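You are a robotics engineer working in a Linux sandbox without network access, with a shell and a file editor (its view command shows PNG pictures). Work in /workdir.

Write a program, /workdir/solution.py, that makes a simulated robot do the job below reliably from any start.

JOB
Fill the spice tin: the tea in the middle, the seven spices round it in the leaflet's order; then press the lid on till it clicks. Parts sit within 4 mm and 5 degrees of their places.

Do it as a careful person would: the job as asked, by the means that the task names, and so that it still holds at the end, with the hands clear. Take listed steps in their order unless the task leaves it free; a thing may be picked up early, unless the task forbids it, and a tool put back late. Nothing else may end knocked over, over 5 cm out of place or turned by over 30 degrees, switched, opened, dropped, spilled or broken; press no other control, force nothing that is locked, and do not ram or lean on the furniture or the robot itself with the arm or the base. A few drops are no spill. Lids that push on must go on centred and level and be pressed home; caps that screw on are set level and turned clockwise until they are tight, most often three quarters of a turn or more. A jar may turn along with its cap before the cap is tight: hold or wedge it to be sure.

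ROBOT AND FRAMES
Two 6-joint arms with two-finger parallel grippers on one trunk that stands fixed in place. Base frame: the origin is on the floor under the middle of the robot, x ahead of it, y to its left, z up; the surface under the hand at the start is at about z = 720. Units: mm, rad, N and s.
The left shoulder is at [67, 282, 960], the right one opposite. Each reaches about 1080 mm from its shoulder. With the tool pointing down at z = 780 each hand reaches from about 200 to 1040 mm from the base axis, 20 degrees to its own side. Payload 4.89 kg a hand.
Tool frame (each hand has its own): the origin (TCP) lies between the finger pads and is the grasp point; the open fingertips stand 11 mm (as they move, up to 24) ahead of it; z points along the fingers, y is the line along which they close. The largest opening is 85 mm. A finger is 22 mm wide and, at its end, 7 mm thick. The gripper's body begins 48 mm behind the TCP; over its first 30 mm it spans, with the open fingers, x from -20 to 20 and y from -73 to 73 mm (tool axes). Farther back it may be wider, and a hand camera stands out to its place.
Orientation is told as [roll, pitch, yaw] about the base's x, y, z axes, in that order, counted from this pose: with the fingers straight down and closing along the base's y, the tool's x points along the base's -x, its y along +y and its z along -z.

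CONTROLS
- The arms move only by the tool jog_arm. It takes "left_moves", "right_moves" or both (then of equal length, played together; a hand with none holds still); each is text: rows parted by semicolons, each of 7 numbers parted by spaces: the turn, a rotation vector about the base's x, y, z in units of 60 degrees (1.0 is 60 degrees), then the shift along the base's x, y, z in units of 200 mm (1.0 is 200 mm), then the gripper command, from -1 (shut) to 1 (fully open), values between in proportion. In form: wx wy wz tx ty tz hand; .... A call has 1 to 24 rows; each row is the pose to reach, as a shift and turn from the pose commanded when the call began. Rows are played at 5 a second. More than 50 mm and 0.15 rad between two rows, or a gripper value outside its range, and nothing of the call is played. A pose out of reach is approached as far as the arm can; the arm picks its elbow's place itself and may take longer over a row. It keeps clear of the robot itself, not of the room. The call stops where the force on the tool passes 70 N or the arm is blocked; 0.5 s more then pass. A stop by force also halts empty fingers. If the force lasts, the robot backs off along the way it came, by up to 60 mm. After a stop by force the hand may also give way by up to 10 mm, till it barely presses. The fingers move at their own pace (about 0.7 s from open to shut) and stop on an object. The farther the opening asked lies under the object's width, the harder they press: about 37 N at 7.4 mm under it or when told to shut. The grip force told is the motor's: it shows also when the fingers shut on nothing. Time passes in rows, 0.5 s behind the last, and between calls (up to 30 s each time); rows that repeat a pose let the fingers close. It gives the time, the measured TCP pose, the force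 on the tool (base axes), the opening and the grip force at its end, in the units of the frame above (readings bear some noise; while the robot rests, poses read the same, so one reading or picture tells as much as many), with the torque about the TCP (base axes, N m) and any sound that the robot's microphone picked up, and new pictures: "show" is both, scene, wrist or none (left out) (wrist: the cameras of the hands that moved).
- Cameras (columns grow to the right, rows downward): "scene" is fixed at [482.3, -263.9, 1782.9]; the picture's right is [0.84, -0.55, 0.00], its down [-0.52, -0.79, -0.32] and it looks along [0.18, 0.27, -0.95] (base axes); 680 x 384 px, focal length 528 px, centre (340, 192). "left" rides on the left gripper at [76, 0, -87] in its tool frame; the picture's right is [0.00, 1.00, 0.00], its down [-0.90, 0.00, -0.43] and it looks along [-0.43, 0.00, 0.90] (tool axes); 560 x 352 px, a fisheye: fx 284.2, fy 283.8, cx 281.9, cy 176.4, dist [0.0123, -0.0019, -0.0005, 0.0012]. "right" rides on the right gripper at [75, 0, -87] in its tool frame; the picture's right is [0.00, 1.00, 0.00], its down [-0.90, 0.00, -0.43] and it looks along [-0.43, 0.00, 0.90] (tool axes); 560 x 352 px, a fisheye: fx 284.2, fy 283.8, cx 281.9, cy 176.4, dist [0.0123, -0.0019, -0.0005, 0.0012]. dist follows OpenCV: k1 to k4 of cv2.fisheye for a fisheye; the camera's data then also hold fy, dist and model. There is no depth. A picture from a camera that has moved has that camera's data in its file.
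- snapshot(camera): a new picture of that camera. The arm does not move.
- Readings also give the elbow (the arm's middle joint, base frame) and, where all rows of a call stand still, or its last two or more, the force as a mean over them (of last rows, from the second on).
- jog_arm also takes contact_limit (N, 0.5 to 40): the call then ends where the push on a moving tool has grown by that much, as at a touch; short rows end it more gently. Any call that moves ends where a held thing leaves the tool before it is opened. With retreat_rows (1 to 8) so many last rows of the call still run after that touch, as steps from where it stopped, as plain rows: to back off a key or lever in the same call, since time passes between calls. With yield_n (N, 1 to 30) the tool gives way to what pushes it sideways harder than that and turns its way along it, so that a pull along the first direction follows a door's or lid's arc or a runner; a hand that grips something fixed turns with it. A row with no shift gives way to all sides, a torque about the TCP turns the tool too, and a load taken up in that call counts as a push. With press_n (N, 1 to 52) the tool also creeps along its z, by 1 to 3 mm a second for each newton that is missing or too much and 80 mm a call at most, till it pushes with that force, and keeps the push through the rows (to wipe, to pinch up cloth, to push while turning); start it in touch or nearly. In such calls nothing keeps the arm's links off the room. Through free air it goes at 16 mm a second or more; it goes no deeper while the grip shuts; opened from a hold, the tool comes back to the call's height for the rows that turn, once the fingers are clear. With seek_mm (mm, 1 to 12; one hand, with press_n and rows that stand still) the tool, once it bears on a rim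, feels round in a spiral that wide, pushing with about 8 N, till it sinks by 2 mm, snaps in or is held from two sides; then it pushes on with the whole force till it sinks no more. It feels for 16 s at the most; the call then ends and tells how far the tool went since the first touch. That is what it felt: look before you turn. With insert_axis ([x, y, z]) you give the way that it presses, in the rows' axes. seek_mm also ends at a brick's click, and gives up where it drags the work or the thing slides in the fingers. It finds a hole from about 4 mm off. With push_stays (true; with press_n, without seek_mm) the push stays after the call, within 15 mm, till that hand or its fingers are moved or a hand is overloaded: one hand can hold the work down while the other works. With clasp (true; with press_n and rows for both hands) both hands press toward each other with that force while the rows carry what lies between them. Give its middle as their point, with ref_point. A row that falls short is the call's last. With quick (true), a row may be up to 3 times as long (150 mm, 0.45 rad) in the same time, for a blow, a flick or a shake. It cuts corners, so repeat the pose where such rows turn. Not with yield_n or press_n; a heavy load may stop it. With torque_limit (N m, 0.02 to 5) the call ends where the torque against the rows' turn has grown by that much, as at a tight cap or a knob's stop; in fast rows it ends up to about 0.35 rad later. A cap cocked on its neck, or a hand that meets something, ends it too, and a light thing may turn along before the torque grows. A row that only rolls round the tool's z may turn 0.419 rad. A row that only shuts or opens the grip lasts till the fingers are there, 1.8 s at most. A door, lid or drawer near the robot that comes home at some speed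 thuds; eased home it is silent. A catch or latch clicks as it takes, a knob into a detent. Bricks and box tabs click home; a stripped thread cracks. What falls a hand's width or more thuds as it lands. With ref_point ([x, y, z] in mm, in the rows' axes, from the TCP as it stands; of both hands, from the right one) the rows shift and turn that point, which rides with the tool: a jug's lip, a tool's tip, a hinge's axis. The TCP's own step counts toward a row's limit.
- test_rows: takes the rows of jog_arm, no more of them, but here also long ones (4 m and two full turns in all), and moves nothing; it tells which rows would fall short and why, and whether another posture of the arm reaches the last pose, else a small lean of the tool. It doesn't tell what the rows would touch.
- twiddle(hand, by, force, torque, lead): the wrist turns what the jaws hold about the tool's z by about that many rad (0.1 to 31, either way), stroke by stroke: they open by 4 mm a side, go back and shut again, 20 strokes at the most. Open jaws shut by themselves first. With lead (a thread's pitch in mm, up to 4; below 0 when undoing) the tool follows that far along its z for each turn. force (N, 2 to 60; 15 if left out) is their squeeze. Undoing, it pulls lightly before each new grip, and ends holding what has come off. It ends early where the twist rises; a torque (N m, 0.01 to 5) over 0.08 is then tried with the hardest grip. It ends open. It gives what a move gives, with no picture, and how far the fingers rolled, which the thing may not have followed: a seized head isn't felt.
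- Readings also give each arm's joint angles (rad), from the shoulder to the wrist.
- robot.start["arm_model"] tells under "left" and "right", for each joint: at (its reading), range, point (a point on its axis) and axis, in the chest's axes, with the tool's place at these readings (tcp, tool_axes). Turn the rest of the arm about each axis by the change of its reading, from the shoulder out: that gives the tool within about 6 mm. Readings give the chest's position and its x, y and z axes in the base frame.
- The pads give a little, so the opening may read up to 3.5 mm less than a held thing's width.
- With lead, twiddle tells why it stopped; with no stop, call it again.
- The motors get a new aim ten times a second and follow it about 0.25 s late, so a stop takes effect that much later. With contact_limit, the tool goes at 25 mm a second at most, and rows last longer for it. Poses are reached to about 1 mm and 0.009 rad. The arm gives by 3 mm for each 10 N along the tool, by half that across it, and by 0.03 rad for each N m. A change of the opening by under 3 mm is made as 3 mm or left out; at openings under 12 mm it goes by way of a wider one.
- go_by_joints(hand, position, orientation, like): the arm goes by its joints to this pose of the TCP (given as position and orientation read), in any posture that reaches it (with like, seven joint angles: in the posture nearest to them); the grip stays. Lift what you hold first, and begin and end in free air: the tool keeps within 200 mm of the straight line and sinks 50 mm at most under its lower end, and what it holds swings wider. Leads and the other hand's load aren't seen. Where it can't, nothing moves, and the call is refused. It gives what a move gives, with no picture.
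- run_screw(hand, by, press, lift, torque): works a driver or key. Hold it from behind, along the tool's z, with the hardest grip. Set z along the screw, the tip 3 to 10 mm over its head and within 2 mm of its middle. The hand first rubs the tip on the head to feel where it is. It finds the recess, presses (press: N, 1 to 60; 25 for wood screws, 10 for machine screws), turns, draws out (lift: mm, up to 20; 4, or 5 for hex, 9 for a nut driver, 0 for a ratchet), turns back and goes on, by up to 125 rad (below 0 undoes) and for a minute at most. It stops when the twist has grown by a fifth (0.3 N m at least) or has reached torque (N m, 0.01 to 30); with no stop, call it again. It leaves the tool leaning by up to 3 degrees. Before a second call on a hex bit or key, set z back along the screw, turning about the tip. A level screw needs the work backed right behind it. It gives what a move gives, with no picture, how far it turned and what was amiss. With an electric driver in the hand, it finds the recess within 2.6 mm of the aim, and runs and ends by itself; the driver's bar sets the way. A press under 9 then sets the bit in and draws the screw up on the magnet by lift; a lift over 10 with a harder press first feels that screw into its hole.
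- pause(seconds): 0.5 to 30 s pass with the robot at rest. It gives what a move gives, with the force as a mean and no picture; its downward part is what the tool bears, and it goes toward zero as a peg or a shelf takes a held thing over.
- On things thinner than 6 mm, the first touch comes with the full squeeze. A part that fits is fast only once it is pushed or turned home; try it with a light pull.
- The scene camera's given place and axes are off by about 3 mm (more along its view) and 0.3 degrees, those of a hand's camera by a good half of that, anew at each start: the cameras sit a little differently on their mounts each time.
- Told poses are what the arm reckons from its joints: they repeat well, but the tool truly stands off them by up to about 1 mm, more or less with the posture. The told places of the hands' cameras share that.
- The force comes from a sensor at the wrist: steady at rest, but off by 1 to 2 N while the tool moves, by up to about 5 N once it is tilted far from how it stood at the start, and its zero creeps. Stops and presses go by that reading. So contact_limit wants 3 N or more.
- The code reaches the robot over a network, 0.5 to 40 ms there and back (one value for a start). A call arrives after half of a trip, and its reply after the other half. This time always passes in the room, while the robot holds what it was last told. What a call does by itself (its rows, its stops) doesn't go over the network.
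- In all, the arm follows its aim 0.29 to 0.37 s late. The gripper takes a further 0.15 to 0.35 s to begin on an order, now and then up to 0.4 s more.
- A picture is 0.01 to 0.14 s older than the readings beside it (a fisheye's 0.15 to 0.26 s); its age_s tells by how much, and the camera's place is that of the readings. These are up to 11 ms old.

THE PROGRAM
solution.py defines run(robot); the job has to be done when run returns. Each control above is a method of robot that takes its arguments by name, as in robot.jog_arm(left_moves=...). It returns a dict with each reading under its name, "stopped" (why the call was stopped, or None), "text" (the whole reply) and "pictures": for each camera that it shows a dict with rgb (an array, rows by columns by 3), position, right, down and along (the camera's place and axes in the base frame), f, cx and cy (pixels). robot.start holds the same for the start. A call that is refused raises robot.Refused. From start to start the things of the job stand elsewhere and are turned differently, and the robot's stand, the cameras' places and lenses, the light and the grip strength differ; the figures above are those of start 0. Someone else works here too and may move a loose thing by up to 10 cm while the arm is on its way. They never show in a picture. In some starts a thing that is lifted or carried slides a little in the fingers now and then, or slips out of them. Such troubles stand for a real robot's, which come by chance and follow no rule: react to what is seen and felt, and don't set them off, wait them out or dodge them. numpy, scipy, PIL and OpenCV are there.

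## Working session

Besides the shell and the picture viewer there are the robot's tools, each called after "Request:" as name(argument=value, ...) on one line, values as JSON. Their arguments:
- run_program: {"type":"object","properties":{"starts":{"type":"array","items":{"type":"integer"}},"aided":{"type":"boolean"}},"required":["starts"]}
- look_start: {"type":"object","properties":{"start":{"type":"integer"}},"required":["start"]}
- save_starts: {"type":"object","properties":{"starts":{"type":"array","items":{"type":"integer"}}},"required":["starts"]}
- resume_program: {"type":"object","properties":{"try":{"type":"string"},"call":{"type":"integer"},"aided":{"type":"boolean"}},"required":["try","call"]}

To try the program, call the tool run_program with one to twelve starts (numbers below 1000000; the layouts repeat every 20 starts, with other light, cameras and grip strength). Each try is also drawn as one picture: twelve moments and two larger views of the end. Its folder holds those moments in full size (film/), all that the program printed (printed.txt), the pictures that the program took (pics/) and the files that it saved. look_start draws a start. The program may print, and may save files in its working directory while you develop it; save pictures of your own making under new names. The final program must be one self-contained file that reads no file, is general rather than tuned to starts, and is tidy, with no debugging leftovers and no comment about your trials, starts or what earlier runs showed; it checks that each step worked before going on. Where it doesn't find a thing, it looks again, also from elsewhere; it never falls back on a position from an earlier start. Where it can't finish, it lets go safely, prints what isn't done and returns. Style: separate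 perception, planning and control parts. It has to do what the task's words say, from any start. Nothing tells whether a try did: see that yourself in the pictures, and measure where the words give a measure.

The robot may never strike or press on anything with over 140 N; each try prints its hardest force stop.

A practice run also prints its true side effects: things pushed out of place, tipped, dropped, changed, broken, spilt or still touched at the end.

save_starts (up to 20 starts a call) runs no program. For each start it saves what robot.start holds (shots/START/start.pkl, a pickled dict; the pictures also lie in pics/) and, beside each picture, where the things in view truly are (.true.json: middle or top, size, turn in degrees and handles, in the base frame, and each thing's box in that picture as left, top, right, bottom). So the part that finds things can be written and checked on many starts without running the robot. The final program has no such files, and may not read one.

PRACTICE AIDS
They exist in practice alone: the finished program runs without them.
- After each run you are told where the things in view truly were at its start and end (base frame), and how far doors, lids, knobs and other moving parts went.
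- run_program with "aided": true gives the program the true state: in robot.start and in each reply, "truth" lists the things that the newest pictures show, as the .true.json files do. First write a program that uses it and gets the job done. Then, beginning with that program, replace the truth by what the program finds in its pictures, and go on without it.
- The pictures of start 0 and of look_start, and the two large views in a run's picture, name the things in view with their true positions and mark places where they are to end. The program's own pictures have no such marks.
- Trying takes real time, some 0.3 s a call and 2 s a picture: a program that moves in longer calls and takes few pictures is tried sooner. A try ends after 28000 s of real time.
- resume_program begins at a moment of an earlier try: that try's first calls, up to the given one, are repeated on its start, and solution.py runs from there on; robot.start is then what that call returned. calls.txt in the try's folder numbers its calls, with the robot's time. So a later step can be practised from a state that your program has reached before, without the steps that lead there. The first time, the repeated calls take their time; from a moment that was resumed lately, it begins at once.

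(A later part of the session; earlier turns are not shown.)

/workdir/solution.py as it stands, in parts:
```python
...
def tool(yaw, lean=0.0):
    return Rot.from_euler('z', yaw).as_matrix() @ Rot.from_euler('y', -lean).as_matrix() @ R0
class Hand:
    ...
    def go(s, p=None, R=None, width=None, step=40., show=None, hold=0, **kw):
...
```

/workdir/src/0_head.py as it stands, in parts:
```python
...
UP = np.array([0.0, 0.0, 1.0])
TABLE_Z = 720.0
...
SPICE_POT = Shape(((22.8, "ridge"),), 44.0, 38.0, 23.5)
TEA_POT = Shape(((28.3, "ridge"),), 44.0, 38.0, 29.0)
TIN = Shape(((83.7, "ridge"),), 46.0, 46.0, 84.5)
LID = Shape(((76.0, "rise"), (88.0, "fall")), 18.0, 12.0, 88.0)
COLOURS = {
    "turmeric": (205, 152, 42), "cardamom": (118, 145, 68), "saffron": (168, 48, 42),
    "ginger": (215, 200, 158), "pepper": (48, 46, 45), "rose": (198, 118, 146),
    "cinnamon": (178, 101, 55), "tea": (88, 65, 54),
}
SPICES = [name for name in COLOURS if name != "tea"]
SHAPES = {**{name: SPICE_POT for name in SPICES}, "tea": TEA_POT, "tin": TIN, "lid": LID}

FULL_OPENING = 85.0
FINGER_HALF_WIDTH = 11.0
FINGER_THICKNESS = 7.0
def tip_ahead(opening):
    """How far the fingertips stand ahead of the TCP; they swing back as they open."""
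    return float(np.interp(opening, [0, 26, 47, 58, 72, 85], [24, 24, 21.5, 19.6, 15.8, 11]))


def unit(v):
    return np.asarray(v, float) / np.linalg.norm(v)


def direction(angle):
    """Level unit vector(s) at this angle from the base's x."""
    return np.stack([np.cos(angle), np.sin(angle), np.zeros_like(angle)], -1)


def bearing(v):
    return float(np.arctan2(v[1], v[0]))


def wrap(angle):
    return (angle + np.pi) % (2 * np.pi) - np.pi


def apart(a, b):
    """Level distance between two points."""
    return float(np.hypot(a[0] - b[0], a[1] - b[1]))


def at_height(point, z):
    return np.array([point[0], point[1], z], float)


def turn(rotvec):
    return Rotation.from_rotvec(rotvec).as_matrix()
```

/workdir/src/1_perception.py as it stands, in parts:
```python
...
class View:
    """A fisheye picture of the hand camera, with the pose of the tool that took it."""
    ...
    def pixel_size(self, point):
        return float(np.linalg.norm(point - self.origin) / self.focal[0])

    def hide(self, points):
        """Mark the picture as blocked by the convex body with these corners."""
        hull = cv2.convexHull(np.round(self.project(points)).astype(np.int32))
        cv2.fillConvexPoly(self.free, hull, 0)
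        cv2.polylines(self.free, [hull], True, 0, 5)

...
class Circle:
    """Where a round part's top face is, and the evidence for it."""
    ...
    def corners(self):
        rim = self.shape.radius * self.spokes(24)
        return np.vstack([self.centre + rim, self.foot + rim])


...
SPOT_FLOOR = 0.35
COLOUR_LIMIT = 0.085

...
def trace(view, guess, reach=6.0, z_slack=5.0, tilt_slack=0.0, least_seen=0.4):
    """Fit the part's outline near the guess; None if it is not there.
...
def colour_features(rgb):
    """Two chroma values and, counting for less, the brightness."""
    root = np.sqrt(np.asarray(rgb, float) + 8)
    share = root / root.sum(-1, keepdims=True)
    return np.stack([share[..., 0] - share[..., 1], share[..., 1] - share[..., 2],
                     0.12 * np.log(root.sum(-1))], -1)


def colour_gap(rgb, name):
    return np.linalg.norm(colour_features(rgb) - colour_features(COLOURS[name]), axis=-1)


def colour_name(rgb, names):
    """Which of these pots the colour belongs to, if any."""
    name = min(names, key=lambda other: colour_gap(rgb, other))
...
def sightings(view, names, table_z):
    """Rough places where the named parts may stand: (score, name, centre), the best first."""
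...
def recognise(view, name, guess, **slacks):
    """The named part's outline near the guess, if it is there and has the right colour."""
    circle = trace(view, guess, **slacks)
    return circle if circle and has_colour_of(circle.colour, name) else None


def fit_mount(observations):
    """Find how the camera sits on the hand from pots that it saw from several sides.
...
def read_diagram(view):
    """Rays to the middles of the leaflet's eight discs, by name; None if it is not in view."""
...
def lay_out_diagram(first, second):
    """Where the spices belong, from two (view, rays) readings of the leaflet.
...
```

```bash
cd /workdir; python3 - <<'E'
s=open('src/1_perception.py').read()
s=s.replace('''def colour_gap(rgb, name):
    return np.linalg.norm(colour_features(rgb) - colour_features(COLOURS[name]), axis=-1)
''','''def colour_gap(rgb, name):
    """How far colours lie from the named pot's, at the exposure that suits them best."""
    exposed = np.minimum(255, np.outer([0.75, 1.0, 1.3, 1.55], COLOURS[name]))
    gaps = colour_features(rgb)[..., None, :] - colour_features(exposed)
    return np.linalg.norm(gaps, axis=-1).min(-1)
''')
s=s.replace('0.12 * np.log(root.sum(-1))','0.15 * np.log(root.sum(-1))').replace('COLOUR_LIMIT = 0.085','COLOUR_LIMIT = 0.07')
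open('src/1_perception.py','w').write(s)
h=open('src/0_head.py').read()
h=h.replace('''FULL_OPENING = 85.0
''','''TIN_INNER_RADIUS = 82.0
TIN_RIM_OVER_POTS = 4.0
RING_RADIUS = 56.5
KNOB_WIDTH = 27.6
KNOB_MIDDLE = 17.5   # above the lid's face
KNOB_TOP = 25.0
LID_OVER_RIM = 3.0   # the shut lid's face above the tin's rim

FULL_OPENING = 85.0
''')
open('src/0_head.py','w').write(h)
E
cat > src/2_planning.py <<'E'
# ======================================================================================
# Planning
# ======================================================================================

FINGERS_DOWN = np.diag([-1.0, 1.0, -1.0])
LEANS = np.radians(np.arange(0, 55, 2.5))
SWINGS = np.radians(sorted(np.arange(-110, 111, 5), key=abs))

SPICE_DEPTH = 10.0   # how far the fingers reach down a pot's wall
TEA_DEPTH = 22.0
APPROACH_PLAY = 18.0
RELEASE_PLAY = 6.0
CARRY_GAP = 14.0     # between a carried part's foot and the tin's rim


@dataclass(frozen=True)
class Pose:
    """A pose of the tool. The camera looks along the heading; the fingers lean that way."""
    position: np.ndarray
    heading: float
    lean: float = 0.0

    @property
    def axes(self):
        return turn(self.heading * UP) @ turn([0, -self.lean, 0]) @ FINGERS_DOWN

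    def at(self, z):
        return replace(self, position=at_height(self.position, z))

    def raised(self, rise):
        return replace(self, position=self.position + rise * UP)

    def toward(self, other, share):
        return Pose(self.position + share * (other.position - self.position),
                    self.heading + share * (other.heading - self.heading),
                    self.lean + share * (other.lean - self.lean))


@dataclass(frozen=True)
class Hold:
    """How a part lies in the fingers."""
    shape: Shape
    offset: np.ndarray  # the centre of its face, in the tool's frame
    lean: float         # the tool's lean at which it is upright
    width: float

    @classmethod
    def planned(cls, shape, lean, depth):
        """Pots are taken by their top `depth`, the lid by its knob."""
        up = Pose(np.zeros(3), 0.0, lean).axes.T @ UP
        if shape is LID:
            pad = tip_ahead(KNOB_WIDTH) - 9.0
            return cls(shape, pad * UP - KNOB_MIDDLE * up, lean, KNOB_WIDTH)
        width = 2 * shape.radius
        return cls(shape, tip_ahead(width) * UP + depth * up, lean, width)

    def pose_for(self, centre, heading):
        """The tool's pose that has the part upright, its face at this centre."""
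        axes = Pose(centre, heading, self.lean).axes
        return Pose(centre - axes @ self.offset, heading, self.lean)

    def circle_in(self, view):
        up = Pose(np.zeros(3), 0.0, self.lean).axes.T @ UP
        return Circle(self.shape, view.tcp + view.tool @ self.offset, view.tool @ up)

    def as_seen(self, view, circle):
        up = view.tool.T @ circle.normal
        return replace(self, offset=view.tool.T @ (circle.centre - view.tcp),
                       lean=float(np.arctan2(-up[0], -up[2])))


class Reach:
    """Which poses an arm attains with its elbow still bent, from the robot's arm model."""
    SPARE = 15.0

    def __init__(self, start, side):
        model, chest = start["arm_model"][side], np.array(start["chest axes"])
        points = start["chest position"] + np.array(model["point"] + [model["tcp"]]) @ chest
        axes = np.array(model["axis"]) @ chest
        across = axes[1]
        wrist = points[6] + axes[6] * ((points[5] - points[6]) @ axes[6])

        def length(a, b):
            return np.linalg.norm(np.cross(b - a, across))

        self.base = at_height(points[0], points[1][2])
        self.span = length(points[1], points[3]) + length(points[3], points[4]) - self.SPARE
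        self.link = length(points[4], wrist)
        self.sidestep = (wrist - self.base) @ across
        self.tool = np.linalg.norm(points[7] - wrist)

    def attains(self, pose):
        fingers = pose.axes[:, 2]
        wrist = pose.position - self.tool * fingers - self.base
        out = np.hypot(wrist[0], wrist[1])
        if out < 2 * abs(self.sidestep):
            return False
        azimuth = bearing(wrist) - np.arcsin(self.sidestep / out)
        end = wrist - self.link * unit(np.cross(fingers, direction(azimuth + np.pi / 2)))
        return bool(np.hypot(end @ direction(azimuth), end[2]) < self.span
                    and abs(pose.heading - azimuth) < np.radians(155))

    def outward(self, point):
        return bearing(point - self.base)

    def viewpoint(self, point, height, heading, ahead=0.0):
        """A pose with the TCP over (and `ahead` of) the point, or else as near as can be."""
        for back in np.arange(0.0, 500.0, 10.0):
            position = (point + height * UP + ahead * direction(heading)
                        - back * direction(self.outward(point)))
            pose = Pose(position, heading, min(0.5, 0.6 * back / (height + 87)))
            if self.attains(pose):
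                return pose
        return None


def finger_ends(hold, heading, play):
    """Points on the ends of both fingers, from the part's centre, as they open by play."""
    half = hold.width / 2
    across = np.linspace(-FINGER_HALF_WIDTH, FINGER_HALF_WIDTH, 9)
    outward = np.linspace(half, half + play / 2 + FINGER_THICKNESS, 5)
    points = np.array([(x, side * y, tip_ahead(hold.width))
                       for x in across for y in outward for side in (-1, 1)])
    return (points - hold.offset) @ Pose(np.zeros(3), heading, hold.lean).axes.T


def headroom(ends, others, margin):
    """How much higher the finger ends must be to stay above the other parts."""
    rise = 0.0
    for other in others:
        out = np.hypot(*(ends - other.centre)[:, :2].T)
        over = out < other.shape.radius + margin
        if other.shape is TIN:
            over &= out > TIN_INNER_RADIUS - margin
        if over.any():
            rise = max(rise, other.centre[2] + 1.5 - ends[over, 2].min())
    return rise


@dataclass(frozen=True)
class Release:
    """Where to let a part go: the tool's pose, and how far the part then has to sink."""
    pose: Pose
    sink: float
    cost: float


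def plan_release(reach, hold, seat, others, facing):
    """The heading at which the held part gets nearest to its seat; None if out of reach."""
    best = None
    for swing in SWINGS:
        heading = facing + swing
        ends = seat + finger_ends(hold, heading, RELEASE_PLAY)
        sink = 0.0 if hold.shape is LID else headroom(ends, others, 2.5)
        cost = sink + 1.0 * abs(swing)
        pose = hold.pose_for(seat + sink * UP, heading)
        if (best is None or cost < best.cost) and reach.attains(pose) and reach.attains(
                pose.raised(hold.shape.height + CARRY_GAP + TIN_RIM_OVER_POTS - sink)):
            best = Release(pose, sink, cost)
    return best


@dataclass(frozen=True)
class Grasp:
    hold: Hold
    pose: Pose
    opening: float


def plan_grasp(reach, part, others, facing, hold):
    """A way to take the part in this hold with the fingers clear of the others, or None."""
    for play, margin in ((APPROACH_PLAY, 3.0), (10.0, 2.0), (5.0, 0.5)):
        for swing in SWINGS:
            heading = facing + swing
            pose = hold.pose_for(part.centre, heading)
            ends = part.centre + finger_ends(hold, heading, play)
            if (reach.attains(pose) and reach.attains(pose.raised(65.0))
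                    and (part.shape is LID or headroom(ends, others, margin) == 0)):
                return Grasp(hold, pose, hold.width + play)
    return None


def plan_transfer(reach, part, seat, others, facing):
    """The grasp, of one lean for taking and setting down, that seats the part most gently."""
    deepest = TEA_DEPTH if part.shape is TEA_POT else SPICE_DEPTH
    for depth in (deepest, 0.7 * deepest, 4.0):
        best, least = None, np.inf
        for lean in LEANS:
            if 8.0 * lean >= least:
                break
            hold = Hold.planned(part.shape, lean, depth)
            release = plan_release(reach, hold, seat, others, facing)
            if release and release.cost + 8.0 * lean < least:
                grasp = plan_grasp(reach, part, others, facing, hold)
                if grasp:
                    best, least = grasp, release.cost + 8.0 * lean
        if best:
            return best
    return None


def clearance(centres, radius, tin, pots):
    """The least gap between pots at these centres and the tin's wall or the pots in it."""
    gaps = [TIN_INNER_RADIUS - radius - np.hypot(*(centres - tin.centre)[..., :2].T)]
    gaps += [np.hypot(*(centres - pot.centre)[..., :2].T) - radius - pot.shape.radius
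             for pot in pots]
    return np.min(gaps, axis=0)


def roomiest(seat, radius, tin, pots):
    """The point near the seat that keeps best clear of the wall and the other pots."""
    steps = np.arange(-2.5, 2.6, 0.25)
    shifts = np.array([(x, y, 0.0) for x in steps for y in steps])
    gaps = np.minimum(clearance(seat + shifts, radius, tin, pots), 1.8)
    return seat + shifts[np.argmax(gaps - 0.15 * np.linalg.norm(shifts, axis=1))]


E
cat > src/3_control.py <<'E'
# ======================================================================================
# Control
# ======================================================================================

class Setback(Exception):
    """A step did not work; it may be tried again."""


class Hand:
    """One arm with its gripper. Keeps track of the commanded pose that rows count from."""
    ROWS_PER_CALL = 18

    def __init__(self, robot, side):
        self.robot, self.side, self.reply = robot, side, robot.start
        self.command = FULL_OPENING
        self.mount = np.zeros(6)
        self.aim = self.position, self.axes
        self.pose = self.measured_pose(0.0)

    def read(self, name):
        return self.reply[f"{self.side}_{name}"]

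    @property
    def position(self):
        return np.array(self.read("position"), float)

    @property
    def axes(self):
        return Rotation.from_euler("xyz", self.read("orientation")).as_matrix() @ FINGERS_DOWN

    @property
    def opening(self):
        return float(self.read("width"))

    @property
    def upward_force(self):
        return float(self.reply.get(f"{self.side}_mean force", self.read("ft_force"))[2])

    @property
    def heard(self):
        return str(self.reply.get("heard") or "")

    def measured_pose(self, near_heading):
        axes = self.axes
        heading = near_heading + wrap(bearing(axes[:, 1]) - np.pi / 2 - near_heading)
        return Pose(self.position, heading,
                    float(np.arctan2(axes[:, 2] @ direction(heading), -axes[2, 2])))

    def move(self, target, opening=None, step=45.0, rest=0, touch=None, look=False,
             loaded=False):
        """Go straight to the target. Returns False if a touch of `touch` N ended the move.

        `loaded` tells that the tool is meant to fall short, as it does when pressing.
        """
        if opening is not None:
            self.command = opening
        start = self.pose
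        count = int(np.ceil(max(
            1, np.linalg.norm(target.position - start.position) / step,
            (abs(target.heading - start.heading) + abs(target.lean - start.lean)) / 0.13)))
        path = [start.toward(target, k / count) for k in range(1, count + 1)] + [target] * rest
        while path:
            rows, path = path[:self.ROWS_PER_CALL], path[self.ROWS_PER_CALL:]
            options = {"contact_limit": touch} if touch else {}
            if look and not path:
                options["show"] = "wrist"
            self._play(rows, options)
            stopped = self.reply["stopped"]
            if stopped:
                self._settle_on(start, target)
                if touch and "as much as was asked" in stopped:
                    return False
                raise Setback(f"the arm was stopped ({stopped.split(';')[0]})")
            if not loaded:
                self._trim_aim(settled=not path)
        return True

    def grip(self, opening):
        self.move(self.pose, opening, rest=2, loaded=True)

    def look(self, target=None, opening=None, step=45.0):
        """Go there, come to rest and take a picture."""
        self.move(target or self.pose, opening, step, rest=2, look=True)
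        return View(self.reply["pictures"][self.side], self.position, self.axes, self.opening,
                    self.mount)

    def _play(self, poses, options):
        position, axes = self.aim
        grip = 2 * self.command / FULL_OPENING - 1
        rows = [[*Rotation.from_matrix(pose.axes @ axes.T).as_rotvec() / np.radians(60),
                 *(pose.position - position) / 200, grip] for pose in poses]
        text = "; ".join(" ".join(f"{value:.5f}" for value in row) for row in rows)
        self.reply = self.robot.jog_arm(**{f"{self.side}_moves": text}, **options)
        self.pose, self.aim = poses[-1], (poses[-1].position, poses[-1].axes)

    def _lag(self):
        position, axes = self.aim
        return self.position - position, Rotation.from_matrix(self.axes @ axes.T).as_rotvec()

    def _adopt_reading(self):
        self.pose, self.aim = self.measured_pose(self.pose.heading), (self.position, self.axes)

    def _settle_on(self, start, target):
        """After a stop, the commanded pose lies on the path, as far along as the tool got."""
        way = target.position - start.position
        share = (self.position - start.position) @ way / max(way @ way, 1e-6)
        self.pose = start.toward(target, share)
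        self.aim = self.pose.position, self.pose.axes
        shift, twist = self._lag()
        if np.linalg.norm(shift) > 2.5 or np.linalg.norm(twist) > 0.02:
            self._adopt_reading()

    def _trim_aim(self, settled):
        """The joints stick a little, so each reading corrects the tracked aim only in part."""
        shift, twist = self._lag()
        if np.linalg.norm(shift) > 12 or np.linalg.norm(twist) > 0.08:
            self._adopt_reading()
            raise Setback("the arm fell short of its aim")
        if settled:
            position, axes = self.aim
            self.aim = position + 0.2 * shift, turn(0.2 * twist) @ axes


E
cat > src/4_job.py <<'E'
# ======================================================================================
# The job
# ======================================================================================

HIGH = 310.0        # over the table: clear of all that stands on it
LOOK_HEIGHT = 95.0  # of the TCP over the part that is looked at
CARRY_STEP = 28.0
TOUCH = 4.0
SEAT_TOLERANCE = 3.0
PRESS_LIMIT = 48.0
ATTEMPTS = 6


class Job:
    def __init__(self, robot):
        self.robot = robot
        self.hand = Hand(robot, "right")
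        self.reach = Reach(robot.start, "right")
        self.table_z = TABLE_Z
        self.facing = None
        self.bearings = {}
        self.parts = {}
        self.seated = []
        self.hold = None
        self.view = None
        self.lid_shut = False

    # ---- looking ---------------------------------------------------------------------

    def look(self, pose, opening=None):
        if pose is None:
            raise Setback("there is no place to look from")
        if self.hold:
            self.view = self.hand.look(pose, step=CARRY_STEP)
        else:
            self.view = self.hand.look(pose, opening or FULL_OPENING)
        return self.view

    def rise_to(self, z):
        """Go straight up to this height, drawing back where the arm would not reach."""
        pose = self.hand.pose
        if pose.position[2] > z - 2:
            return
        inward = -direction(self.reach.outward(pose.position))
        for back in np.arange(0.0, 300.0, 10.0):
            target = replace(pose, position=at_height(pose.position + back * inward, z))
            if self.reach.attains(target):
                self.hand.move(target, step=CARRY_STEP if self.hold else 45.0)
                return

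    def look_from_high(self, point):
        self.rise_to(self.table_z + HIGH)
        return self.look(self.reach.viewpoint(at_height(point, self.table_z), HIGH,
                                              self.reach.outward(point)))

    def look_from_near(self, circle, swing=0.0):
        heading = self.reach.outward(circle.centre) if self.facing is None else self.facing
        rim = at_height(circle.centre, max(circle.centre[2], self.table_z + SPICE_POT.top))
        return self.look(self.reach.viewpoint(rim, LOOK_HEIGHT, heading + swing))

    def survey_points(self, near):
        """Points to look down on: round the last known place, then all over the arm's range."""
        if near is not None:
            yield near
        for out, angles in ((720, (35, 60, 10)), (560, (65, 35, 5)), (850, (15, 35, 55, -10))):
            for angle in angles:
                yield self.reach.base + out * direction(np.radians(angle))

    def note(self, view, names):
        """Record those of the named parts that the view shows clearly; returns their names."""
        found = {}
        spots = sightings(view, names, self.table_z)
        for name in names:
            for _, _, centre in [spot for spot in spots if spot[1] == name][:3]:
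                circle = recognise(view, name, Circle(SHAPES[name], centre), z_slack=8.0,
                                   reach=5 * view.pixel_size(centre), least_seen=0.5)
                if circle and abs(circle.centre[2] - centre[2]) < 12 and self.fits(name, circle):
                    found[name] = circle
                    break
        self.parts.update(found)
        return list(found), spots

    def fits(self, name, circle):
        """Tell the tin from the lid: the empty tin is grey within, and they stand apart."""
        if name == "tin" and not self.seated:
            return np.abs(colour_features(circle.colour)[:2]).sum() < 0.035
        if name == "lid" and "tin" in self.parts:
            return apart(circle.centre, self.parts["tin"].centre) > 60
        return True

    def search(self, name):
        """Find a part whose place is not known well, from more and more places."""
        if self.view and self.view.origin[2] < self.table_z + HIGH and self.note(
                self.view, [name])[0]:
            return self.parts[name]
        last = self.parts.get(name)
        inspected = []
        for point in self.survey_points(last.centre if last else None):
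            found, spots = self.note(self.look_from_high(point), [name])
            if found and apart(self.parts[name].centre, self.view.origin) < 150:
                return self.parts[name]
            leads = [self.parts[name].centre] if found else [
                centre for score, _, centre in spots[:2] if score > 0.6]
            for lead in leads:
                if all(apart(lead, other) > 30 for other in inspected):
                    inspected.append(lead)
                    if self.note(self.look_from_high(lead), [name])[0]:
                        return self.parts[name]
        raise Setback(f"the {name} is nowhere to be seen")

    def remeasure(self, view, name, **slacks):
        """Trace a part where it was last seen; None if it is no longer there."""
        last = self.parts[name]
        circle = recognise(view, name, Circle(last.shape, last.centre), **slacks)
        if circle:
            self.parts[name] = circle
        return circle

    def locate(self, name):
        """Stand over a part and measure it."""
        if name not in self.parts:
            self.search(name)
        for _ in range(4):
            view = self.look_from_near(self.parts[name])
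            if self.remeasure(view, name, reach=9.0, least_seen=0.5):
                return self.parts[name]
            print(f"the {name} is not where it was; looking for it")
            self.search(name)
        raise Setback(f"the {name} could not be measured")

    # ---- getting ready ---------------------------------------------------------------

    def park_other_arm(self):
        other = Hand(self.robot, "left")
        base = Reach(self.robot.start, "left").base
        other.move(other.pose.at(self.table_z + HIGH + 120))
        other.move(Pose(at_height(base + 415 * direction(0.35), self.table_z + HIGH + 220), 0.2))

    def calibrate(self):
        """Look at the spice pots from several sides to learn how the camera sits."""
        self.note(self.look_from_high(next(self.survey_points(None))), list(SHAPES))
        if sum(name in self.parts for name in SPICES) < 4:
            for name in SPICES:
                if name not in self.parts:
                    self.search(name)
                    self.note(self.view, SPICES)
        middle = np.median([self.parts[n].centre for n in SPICES if n in self.parts], axis=0)
        outward = self.reach.outward(middle)
        self.look_from_high(middle)
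        self.note(self.view, SPICES)
        observations = []
        for swing, height, lean in ((0.0, 160, 0.0), (-1.3, 130, 0.0), (0.0, 120, 0.4),
                                    (1.3, 130, 0.0)):
            pose = self.reach.viewpoint(middle, height, outward + swing, ahead=15 - 110 * lean)
            view = self.look(pose and replace(pose, lean=max(lean, pose.lean)))
            lost = [name for name in SPICES if name not in self.parts
                    or not self.remeasure(view, name, reach=8.0, least_seen=0.5)]
            if not observations:
                lost = set(lost) - set(self.note(view, lost)[0])
            observations += [(view, name, self.parts[name]) for name in SPICES if name not in lost]
        if len({id(view) for view, _, _ in observations}) < 4 or len(observations) < 12:
            self.parts.clear()
            raise Setback("too few pots were seen to calibrate the camera")
        mount, rim_z, misfit = fit_mount(observations)
        if misfit > 0.35:
            raise Setback("the pots' pictures do not agree")
        self.hand.mount, self.table_z = mount, rim_z - SPICE_POT.top
        print("DBG mount", mount[:3].round(2), np.degrees(mount[3:]).round(2), round(rim_z, 2), round(misfit, 3), len(observations))

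    def read_leaflet(self):
        """Read the order from two places; the leaflet stands beyond the tin."""
        if "tin" not in self.parts:
            self.search("tin")
        tin = at_height(self.parts["tin"].centre, self.table_z + HIGH - 60)
        pots = np.median([self.parts[n].centre for n in SPICES if n in self.parts], axis=0)
        back = bearing(tin - pots) + np.pi / 2
        back += np.pi * (np.cos(back - self.reach.outward(tin)) < 0)
        self.rise_to(tin[2])
        readings = []
        for side, swing, lean in ((70, -0.2, 0.6), (-70, 0.2, 0.6), (0, 0.0, 0.5), (90, 0.3, 0.6),
                                  (-90, -0.3, 0.6), (0, 0.7, 0.5), (0, -0.7, 0.5)):
            place = tin - 30 * direction(back) + side * direction(back + np.pi / 2)
            pose = Pose(place, wrap(back + swing), lean)
            view = self.look(pose) if self.reach.attains(pose) else None
            rays = view and read_diagram(view)
            if not rays:
                continue
            for earlier in readings:
                layout = (apart(earlier[0].origin, view.origin) > 50
                          and lay_out_diagram(earlier, (view, rays)))
                if layout:
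                    self.bearings, self.facing = layout
                    print("the leaflet's order, clockwise:", ", ".join(self.spice_order()))
                    return
            readings.append((view, rays))
        self.parts.pop("tin")
        raise Setback("the leaflet could not be read")

    def spice_order(self):
        """Clockwise from the top of the leaflet's diagram."""
        return sorted(SPICES, key=lambda name: (self.facing - self.bearings[name]) % (2 * np.pi))

    # ---- the tin and what is in it ---------------------------------------------------

    def ring_turn(self):
        """How far the ring of pots stands turned from the leaflet's, as with a moved tin."""
        tin = self.parts["tin"].centre
        turns = [np.exp(1j * (bearing(self.parts[name].centre - tin) - self.bearings[name]))
                 for name in self.seated if name != "tea"]
        return float(np.angle(np.sum(turns))) if turns else 0.0

    def seat(self, name):
        """Where the centre of this part's face belongs."""
        tin = self.parts["tin"].centre
        if name == "lid":
            return tin + LID_OVER_RIM * UP
        floor = tin - TIN_RIM_OVER_POTS * UP
        if name == "tea":
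            return floor
        return floor + RING_RADIUS * direction(self.bearings[name] + self.ring_turn())

    def others(self, name):
        return [circle for other, circle in self.parts.items() if other != name]

    def inspect_tin(self):
        """Measure the tin and the pots in it from above."""
        before = self.parts["tin"].centre
        tin = self.locate("tin")
        shift = tin.centre - before
        for name in self.seated:
            self.parts[name] = replace(self.parts[name], centre=self.parts[name].centre + shift)
        lost = [name for name in self.seated
                if not self.remeasure(self.view, name, reach=4.0, z_slack=1.0)]
        if lost:
            self.note(self.view, lost)

    def offset_from_seat(self, name):
        return self.parts[name].centre - self.seat(name)

    # ---- taking and setting down -----------------------------------------------------

    def carry_pose(self, centre, heading):
        z = self.table_z + TIN.top + CARRY_GAP + self.hold.shape.height
        return self.hold.pose_for(at_height(centre, z + 8 * (self.hold.shape is LID)), heading)

    def pick(self, name):
        for _ in range(3):
            part = self.locate(name)
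            for other in self.parts:
                if other != name and apart(self.parts[other].centre, part.centre) < 100:
                    self.remeasure(self.view, other, reach=5.0, z_slack=2.0)
            grasp = plan_transfer(self.reach, part, self.seat(name), self.others(name), self.facing)
            if grasp is None:
                raise Setback(f"no way to take the {name} was found")
            view = self.look(grasp.pose.raised(45.0), grasp.opening)
            part = self.remeasure(view, name, reach=5.0, z_slack=2.0)
            if part:
                break
        else:
            raise Setback(f"the {name} does not stay in sight")
        pose = grasp.hold.pose_for(part.centre, grasp.pose.heading)
        print("DBG pick", name, part.centre.round(1), round(part.support, 2), round(part.seen, 2), part.colour.round(), "head", round(np.degrees(pose.heading)), "lean", round(np.degrees(pose.lean), 1), grasp.opening)
        self.hand.move(pose.raised(45.0))
        if not self.hand.move(pose, step=5.0, touch=TOUCH, rest=1):
            raise Setback(f"the fingers met something on their way to the {name}")
        self.hand.grip(0.0)
        if abs(self.hand.opening - grasp.hold.width) > 4.0:
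            self.hand.grip(grasp.opening)
            raise Setback(f"the fingers missed the {name}")
        self.hold = grasp.hold
        self.hand.move(self.carry_pose(part.centre, pose.heading), step=15.0)

    def check_hold(self, name, view):
        """See how the part lies in the fingers now; it may have slid."""
        if self.hand.opening < self.hold.width - 8.0:
            raise Setback(f"the {name} has left the fingers")
        expected = self.hold.circle_in(view)
        circle = trace(view, expected, reach=8.0, z_slack=6.0, tilt_slack=0.15, least_seen=0.35)
        if circle is None:
            raise Setback(f"the {name} is not seen in the fingers")
        seen = self.hold.as_seen(view, circle)
        print("DBG hold", name, (seen.offset - self.hold.offset).round(2), round(np.degrees(seen.lean - self.hold.lean), 1), round(np.degrees(np.arcsin((view.tool.T @ circle.normal)[1])), 1), round(circle.support, 2), round(circle.seen, 2), self.hand.opening)
        if abs(seen.lean - self.hold.lean) < 0.035:
            seen = replace(seen, lean=self.hold.lean)
        self.hold = seen
        if circle.shape is not LID:
            view.hide(circle.corners())

    def plan_setting_down(self, name):
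        seat = self.seat(name)
        if name != "lid":
            pots = [self.parts[other] for other in self.seated]
            seat = roomiest(seat, self.hold.shape.radius, self.parts["tin"], pots)
        release = plan_release(self.reach, self.hold, seat, self.others(name), self.facing)
        if release is None:
            raise Setback(f"the {name}'s place is out of reach")
        return seat, release

    def hover(self, name):
        """Bring the held part over its place, by what the camera shows there."""
        for _ in range(5):
            seat, release = self.plan_setting_down(name)
            pose = self.carry_pose(seat, release.pose.heading)
            view = self.look(pose)
            self.check_hold(name, view)
            before = self.parts["tin"].centre
            tin = self.remeasure(view, "tin", reach=5.0, z_slack=0.5, least_seen=0.25)
            print("DBG tin", None if tin is None else ((tin.centre - before).round(2), round(tin.support, 2), round(tin.seen, 2)))
            if tin is None:
                print("the tin is not where it was; looking for it")
                self.find_tin_while_holding()
                continue
            for other in self.seated:
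                pot = self.parts[other]
                self.parts[other] = replace(pot, centre=pot.centre + tin.centre - before)
            seat, release = self.plan_setting_down(name)
            wanted = self.carry_pose(seat, release.pose.heading)
            if (np.linalg.norm(wanted.position - pose.position) < 4.0
                    and abs(wanted.heading - pose.heading) < 0.2):
                self.hand.move(wanted, rest=1)
                return release
        raise Setback(f"the {name} could not be brought over its place")

    def find_tin_while_holding(self):
        before = self.parts["tin"].centre
        for ahead, rise in ((0.0, 0.0), (50.0, 70.0), (-20.0, 110.0)):
            if rise:
                pose = self.carry_pose(before + ahead * direction(self.facing), self.facing)
                self.look(self.within_reach(pose.raised(rise)))
                self.view.hide(self.hold.circle_in(self.view).corners())
            if self.note(self.view, ["tin"])[0]:
                shift = self.parts["tin"].centre - before
                for name in self.seated:
                    self.parts[name] = replace(self.parts[name],
                                               centre=self.parts[name].centre + shift)
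                self.note(self.view, self.seated)
                return
        raise Setback("the tin is not to be seen")

    def within_reach(self, pose):
        inward = -direction(self.reach.outward(pose.position))
        for back in np.arange(0.0, 300.0, 10.0):
            nearer = replace(pose, position=pose.position + back * inward)
            if self.reach.attains(nearer):
                return nearer
        return None

    def lower(self, name, release, play):
        """Lower the held part; True once it is within `play` of where it is to be let go."""
        target = release.pose if release.sink else release.pose.raised(-1.5)
        self.hand.move(target, step=4.0, touch=TOUCH, rest=1)
        short = self.hand.position[2] - release.pose.position[2]
        print("DBG lower", name, "sink", round(release.sink, 1), "short", round(short, 1), "head", round(np.degrees(release.pose.heading)), (self.hand.position - release.pose.position).round(1))
        return short < play

    def set_down(self, name, play):
        for _ in range(3):
            release = self.hover(name)
            top = self.hand.pose
            if self.lower(name, release, play):
                self.parts[name] = Circle(SHAPES[name], self.seat(name))
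                self.let_go()
                return
            print(f"the {name} met something on its way down")
            self.hand.move(top, step=15.0)
        raise Setback(f"the {name} does not go into its place")

    def let_go(self):
        self.hand.grip(self.hold.width + RELEASE_PLAY)
        self.hold = None
        self.hand.move(self.hand.pose.raised(30.0), step=15.0)

    def recover(self):
        """After a setback: empty fingers open and rise clear."""
        if self.hold and self.hand.opening < self.hold.width - 8.0:
            self.hold = None
        if not self.hold:
            self.rise_to(self.table_z + SPICE_POT.top + LOOK_HEIGHT)

    # ---- the steps -------------------------------------------------------------------

    def put_in(self, name):
        if not self.hold:
            self.pick(name)
        self.set_down(name, play=3.0)
        self.inspect_tin()
        pot = self.remeasure(self.view, name, reach=5.0, z_slack=3.0)
        if pot is None:
            raise Setback(f"the {name} is not seen in its place")
        off = self.offset_from_seat(name)
        print("DBG seated", name, off.round(2), round(pot.support, 2), round(pot.seen, 2), self.parts["tin"].centre.round(1))
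        if np.hypot(*off[:2]) > SEAT_TOLERANCE or off[2] > 5.0:
            raise Setback(f"the {name} is not seated")
        self.seated.append(name)
        print(f"the {name} is in")

    def put_lid_on(self):
        if not self.hold:
            self.pick("lid")
        self.set_down("lid", play=5.0)

    def press_lid(self):
        lid = self.locate("lid")
        print("DBG lid", (lid.centre - self.seat("lid")).round(2), round(lid.support, 2))
        knob = lid.centre + KNOB_TOP * UP
        poses = (Pose(knob, self.reach.outward(knob), lean) for lean in LEANS)
        poses = (replace(pose, position=knob - tip_ahead(0) * pose.axes[:, 2]) for pose in poses)
        pose = next(pose for pose in poses if self.reach.attains(pose.raised(25.0)))
        self.hand.move(pose.raised(25.0), opening=0.0, rest=3)
        unloaded = self.hand.upward_force
        if self.hand.move(pose.raised(-5.0), step=3.0, touch=TOUCH):
            raise Setback("the lid's knob was not felt")
        touched = self.hand.pose
        clicked = False
        for depth in np.arange(2.5, 30.0, 2.5):
            self.hand.move(touched.raised(-depth), rest=2, loaded=True)
            force = self.hand.upward_force - unloaded
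            print("DBG press", depth, round(force, 1), self.hand.position, self.hand.heard)
            if clicked or force > PRESS_LIMIT:
                break
            clicked = any(sound in self.hand.heard for sound in ("snap", "click"))
        self.hand.move(pose.raised(40.0), step=10.0)
        if not clicked:
            raise Setback("the lid did not click")
        self.lid_shut = True
        lid = self.locate("lid")
        print("DBG lid", (lid.centre - self.seat("lid")).round(2), round(lid.support, 2))

    def attempt(self, step, *arguments):
        for _ in range(ATTEMPTS):
            try:
                return step(*arguments)
            except Setback as setback:
                print(f"setback: {setback}")
                self.recover()
        raise Setback("too many setbacks")

    def do(self):
        self.attempt(self.park_other_arm)
        self.attempt(self.calibrate)
        self.attempt(self.read_leaflet)
        self.attempt(self.inspect_tin)
        for name in ["tea"] + self.spice_order():
            self.attempt(self.put_in, name)
        print("DBG ring", {n: self.offset_from_seat(n)[:2].round(1).tolist() for n in self.seated})
        self.attempt(self.put_lid_on)
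        self.attempt(self.press_lid)


def run(robot):
    job = Job(robot)
    try:
        job.do()
        print("done: the tin is filled and its lid has clicked home")
    except Setback as setback:
        print(f"not done: {setback}")
    job.rise_to(job.table_z + HIGH)
E
cat > dev/build.sh <<'E'
#!/bin/bash
cd /workdir; cat src/[0-9]_*.py > solution.py
if [ "$1" = clean ]; then sed -i '/print("DBG/d' solution.py; fi
python3 -m py_compile solution.py && wc -l solution.py
E
chmod +x dev/build.sh; dev/build.sh; export OMP_NUM_THREADS=1 OPENBLAS_NUM_THREADS=1; python3 dev/t3.py | cut -c1-220
```

```text
1283 solution.py
33.10627222061157
turmeric 87 score [0.42 0.71 0.92] gap [0.013, 0.062] false 37 [0.68 0.68 0.64 0.62 0.62 0.61 0.61 0.6 ] miss 0 []
cardamom 122 score [0.48 0.66 0.78] gap [0.018, 0.048] false 11 [0.73 0.64 0.52 0.52 0.51 0.5  0.5  0.41] miss 0 []
saffron 116 score [0.53 0.77 0.84] gap [0.031, 0.05] false 1 [0.38] miss 1 [('13/', array([162.77,  74.12,  76.01], dtype=float32))]
ginger 78 score [0.37 0.45 0.76] gap [0.008, 0.021] false 783 [0.62 0.62 0.61 0.6  0.58 0.57 0.57 0.56] miss 0 []
pepper 109 score [0.38 0.54 0.83] gap [0.007, 0.045] false 640 [0.79 0.69 0.69 0.69 0.68 0.66 0.66 0.65] miss 0 []
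rose 58 score [0.36 0.53 0.85] gap [0.011, 0.023] false 14 [0.82 0.6  0.55 0.51 0.47 0.44 0.44 0.41] miss 0 []
cinnamon 107 score [0.49 0.63 0.87] gap [0.013, 0.027] false 37 [0.64 0.62 0.6  0.6  0.58 0.57 0.57 0.56] miss 0 []
tea 58 score [0.37 0.58 0.79] gap [0.011, 0.023] false 1068 [0.73 0.66 0.66 0.62 0.61 0.61 0.6  0.59] miss 0 []
tin 106 score [0.41 0.5  0.81] gap [0.0, 0.0] false 377 [0.97 0.95 0.92 0.91 0.9  0.9  0.9  0.9 ] miss 0 []
lid 45 score [0.43 0.44 0.8 ] gap [0.0, 0.0] false 167 [0.64 0.57 0.57 0.56 0.56 0.55 0.54 0.54] miss 0 []
7 [False, False, False, False, True, True]
{'turmeric': -138.4, 'cardamom': -86.9, 'saffron': -35.5, 'ginger': 15.9, 'pepper': 67.3, 'rose': 118.8, 'cinnamon': 170.2} 41.62358620973786
16 [False, False, False, False, True, True]
{'turmeric': -134.4, 'cardamom': -83.0, 'saffron': -31.5, 'ginger': 19.9, 'pepper': 71.3, 'rose': 122.7, 'cinnamon': 174.2} 45.58948061991133
26 [False, False, False, False, True, True]
{'turmeric': -134.3, 'cardamom': -82.9, 'saffron': -31.5, 'ginger': 20.0, 'pepper': 71.4, 'rose': 122.8, 'cinnamon': 174.2} 46.09357908265414
['turmeric', 'cardamom', 'saffron', 'ginger', 'pepper', 'rose', 'cinnamon', 'tea']
[[0.0, 0.105, 0.213, 0.135, 0.171, 0.195, 0.088, 0.137], [0.087, 0.0, 0.26, 0.093, 0.121, 0.178, 0.13, 0.121], [0.21, 0.261, 0.0, 0.202, 0.202, 0.137, 0.126, 0.16], [0.136, 0.094, 0.203, 0.0, 0.076, 0.081, 0.089, 0.057],
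```

Request:
run_program(starts=[7])

```text
start 7: the program ran to its end; ended at 73 s after 33 calls; force stops 0; side effects: chai ginger is still touched; picture: runs/009_start7/film.png
truly, at the start (base frame, mm): spice tin middle [850.0, -37.0, 743.0], turned -121.0 degrees; turmeric pot middle [653.0, 227.0, 745.0], turned -44.0 degrees; cardamom pot middle [751.0, 133.0, 745.0], turned 6.0 degrees; saffron pot middle [671.0, 99.0, 745.0], turned 56.0 degrees; ginger pot middle [573.0, 193.0, 745.0], turned 106.0 degrees; pepper pot middle [622.0, 146.0, 745.0], turned 156.0 degrees; rose petal pot middle [605.0, 274.0, 745.0], turned -154.0 degrees; cinnamon pot middle [702.0, 180.0, 745.0], turned -104.0 degrees; tea leaf pot middle [999.0, -174.0, 745.0], turned -61.0 degrees; window lid middle [1088.0, -285.0, 744.0], turned -51.0 degrees; mug middle [765.0, 386.0, 844.0], turned -69.0 degrees; paper napkin middle [691.0, 477.0, 812.0], its own corners [[594.0, 476.0, 837.0], [688.0, 378.0, 834.0], [794.0, 484.0, 808.0], [698.0, 580.0, 808.0]], 100% lying open; paper napkin middle [690.0, 477.0, 810.0], its own corners [[594.0, 476.0, 835.0], [688.0, 379.0, 832.0], [794.0, 485.0, 807.0], [697.0, 581.0, 807.0]], 98% lying open; paper napkin middle [691.0, 477.0, 809.0], its own corners [[594.0, 476.0, 833.0], [688.0, 378.0, 831.0], [794.0, 485.0, 806.0], [698.0, 581.0, 806.0]], 100% lying open; paper napkin middle [690.0, 477.0, 808.0], its own corners [[593.0, 476.0, 832.0], [688.0, 378.0, 829.0], [794.0, 485.0, 805.0], [697.0, 581.0, 805.0]], 97% lying open; mug middle [819.0, 430.0, 844.0], turned -83.0 degrees
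truly, at the end (base frame, mm): spice tin middle [850.0, -37.0, 743.0], turned -121.0 degrees; turmeric pot middle [653.0, 227.0, 745.0], turned -44.0 degrees; cardamom pot middle [751.0, 133.0, 745.0], turned 6.0 degrees; saffron pot middle [671.0, 99.0, 745.0], turned 56.0 degrees; ginger pot middle [859.0, -43.0, 991.0], turned 85.0 degrees; pepper pot middle [622.0, 146.0, 745.0], turned 156.0 degrees; rose petal pot middle [605.0, 274.0, 745.0], turned -154.0 degrees; cinnamon pot middle [702.0, 180.0, 745.0], turned -104.0 degrees; tea leaf pot middle [851.0, -37.0, 743.0], turned -46.0 degrees; window lid middle [1088.0, -285.0, 744.0], turned -51.0 degrees; spice tin leaflet middle [1082.0, 192.0, 853.0], turned -48.0 degrees; lid tray middle [1062.0, -252.0, 729.0], turned -51.0 degrees; spice tray middle [650.0, 175.0, 729.0], turned -44.0 degrees
DBG mount [ 1.83  1.02 -0.7 ] [ 0.24 -0.16  0.25] 763.8 0.108 26
the leaflet's order, clockwise: ginger, saffron, cardamom, turmeric, cinnamon, rose, pepper
DBG pick tea [ 999.9 -174.6  763.8] 0.98 0.98 [58. 44. 38.] head 26 lean 15.0 76.0
DBG hold tea [-0.59  0.21 -0.72] 0.3 -0.1 0.94 0.65 58.0
DBG tin (array([ 0.38, -0.37,  0.29]), np.float64(0.69), np.float64(0.46))
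DBG lower tea sink 0.0 short 0.7 head 41 [0.6 0.1 0.7]
DBG seated tea [ 0.46 -0.34 -0.08] 1.0 1.0 [850.7 -37.5 766.1]
the tea is in
DBG pick ginger [573.9 193.3 765.1] 0.99 0.99 [192. 179. 143.] head 41 lean 7.5 65.0
DBG hold ginger [6.6  0.66 2.15] -3.4 0.9 0.62 0.43 46.3
DBG tin (array([-0.51,  0.04,  0.21]), np.float64(1.0), np.float64(0.51))
setback: the ginger's place is out of reach
setback: the ginger's place is out of reach
setback: the ginger's place is out of reach
setback: the ginger's place is out of reach
setback: the ginger's place is out of reach
setback: the ginger's place is out of reach
not done: too many setbacks
```

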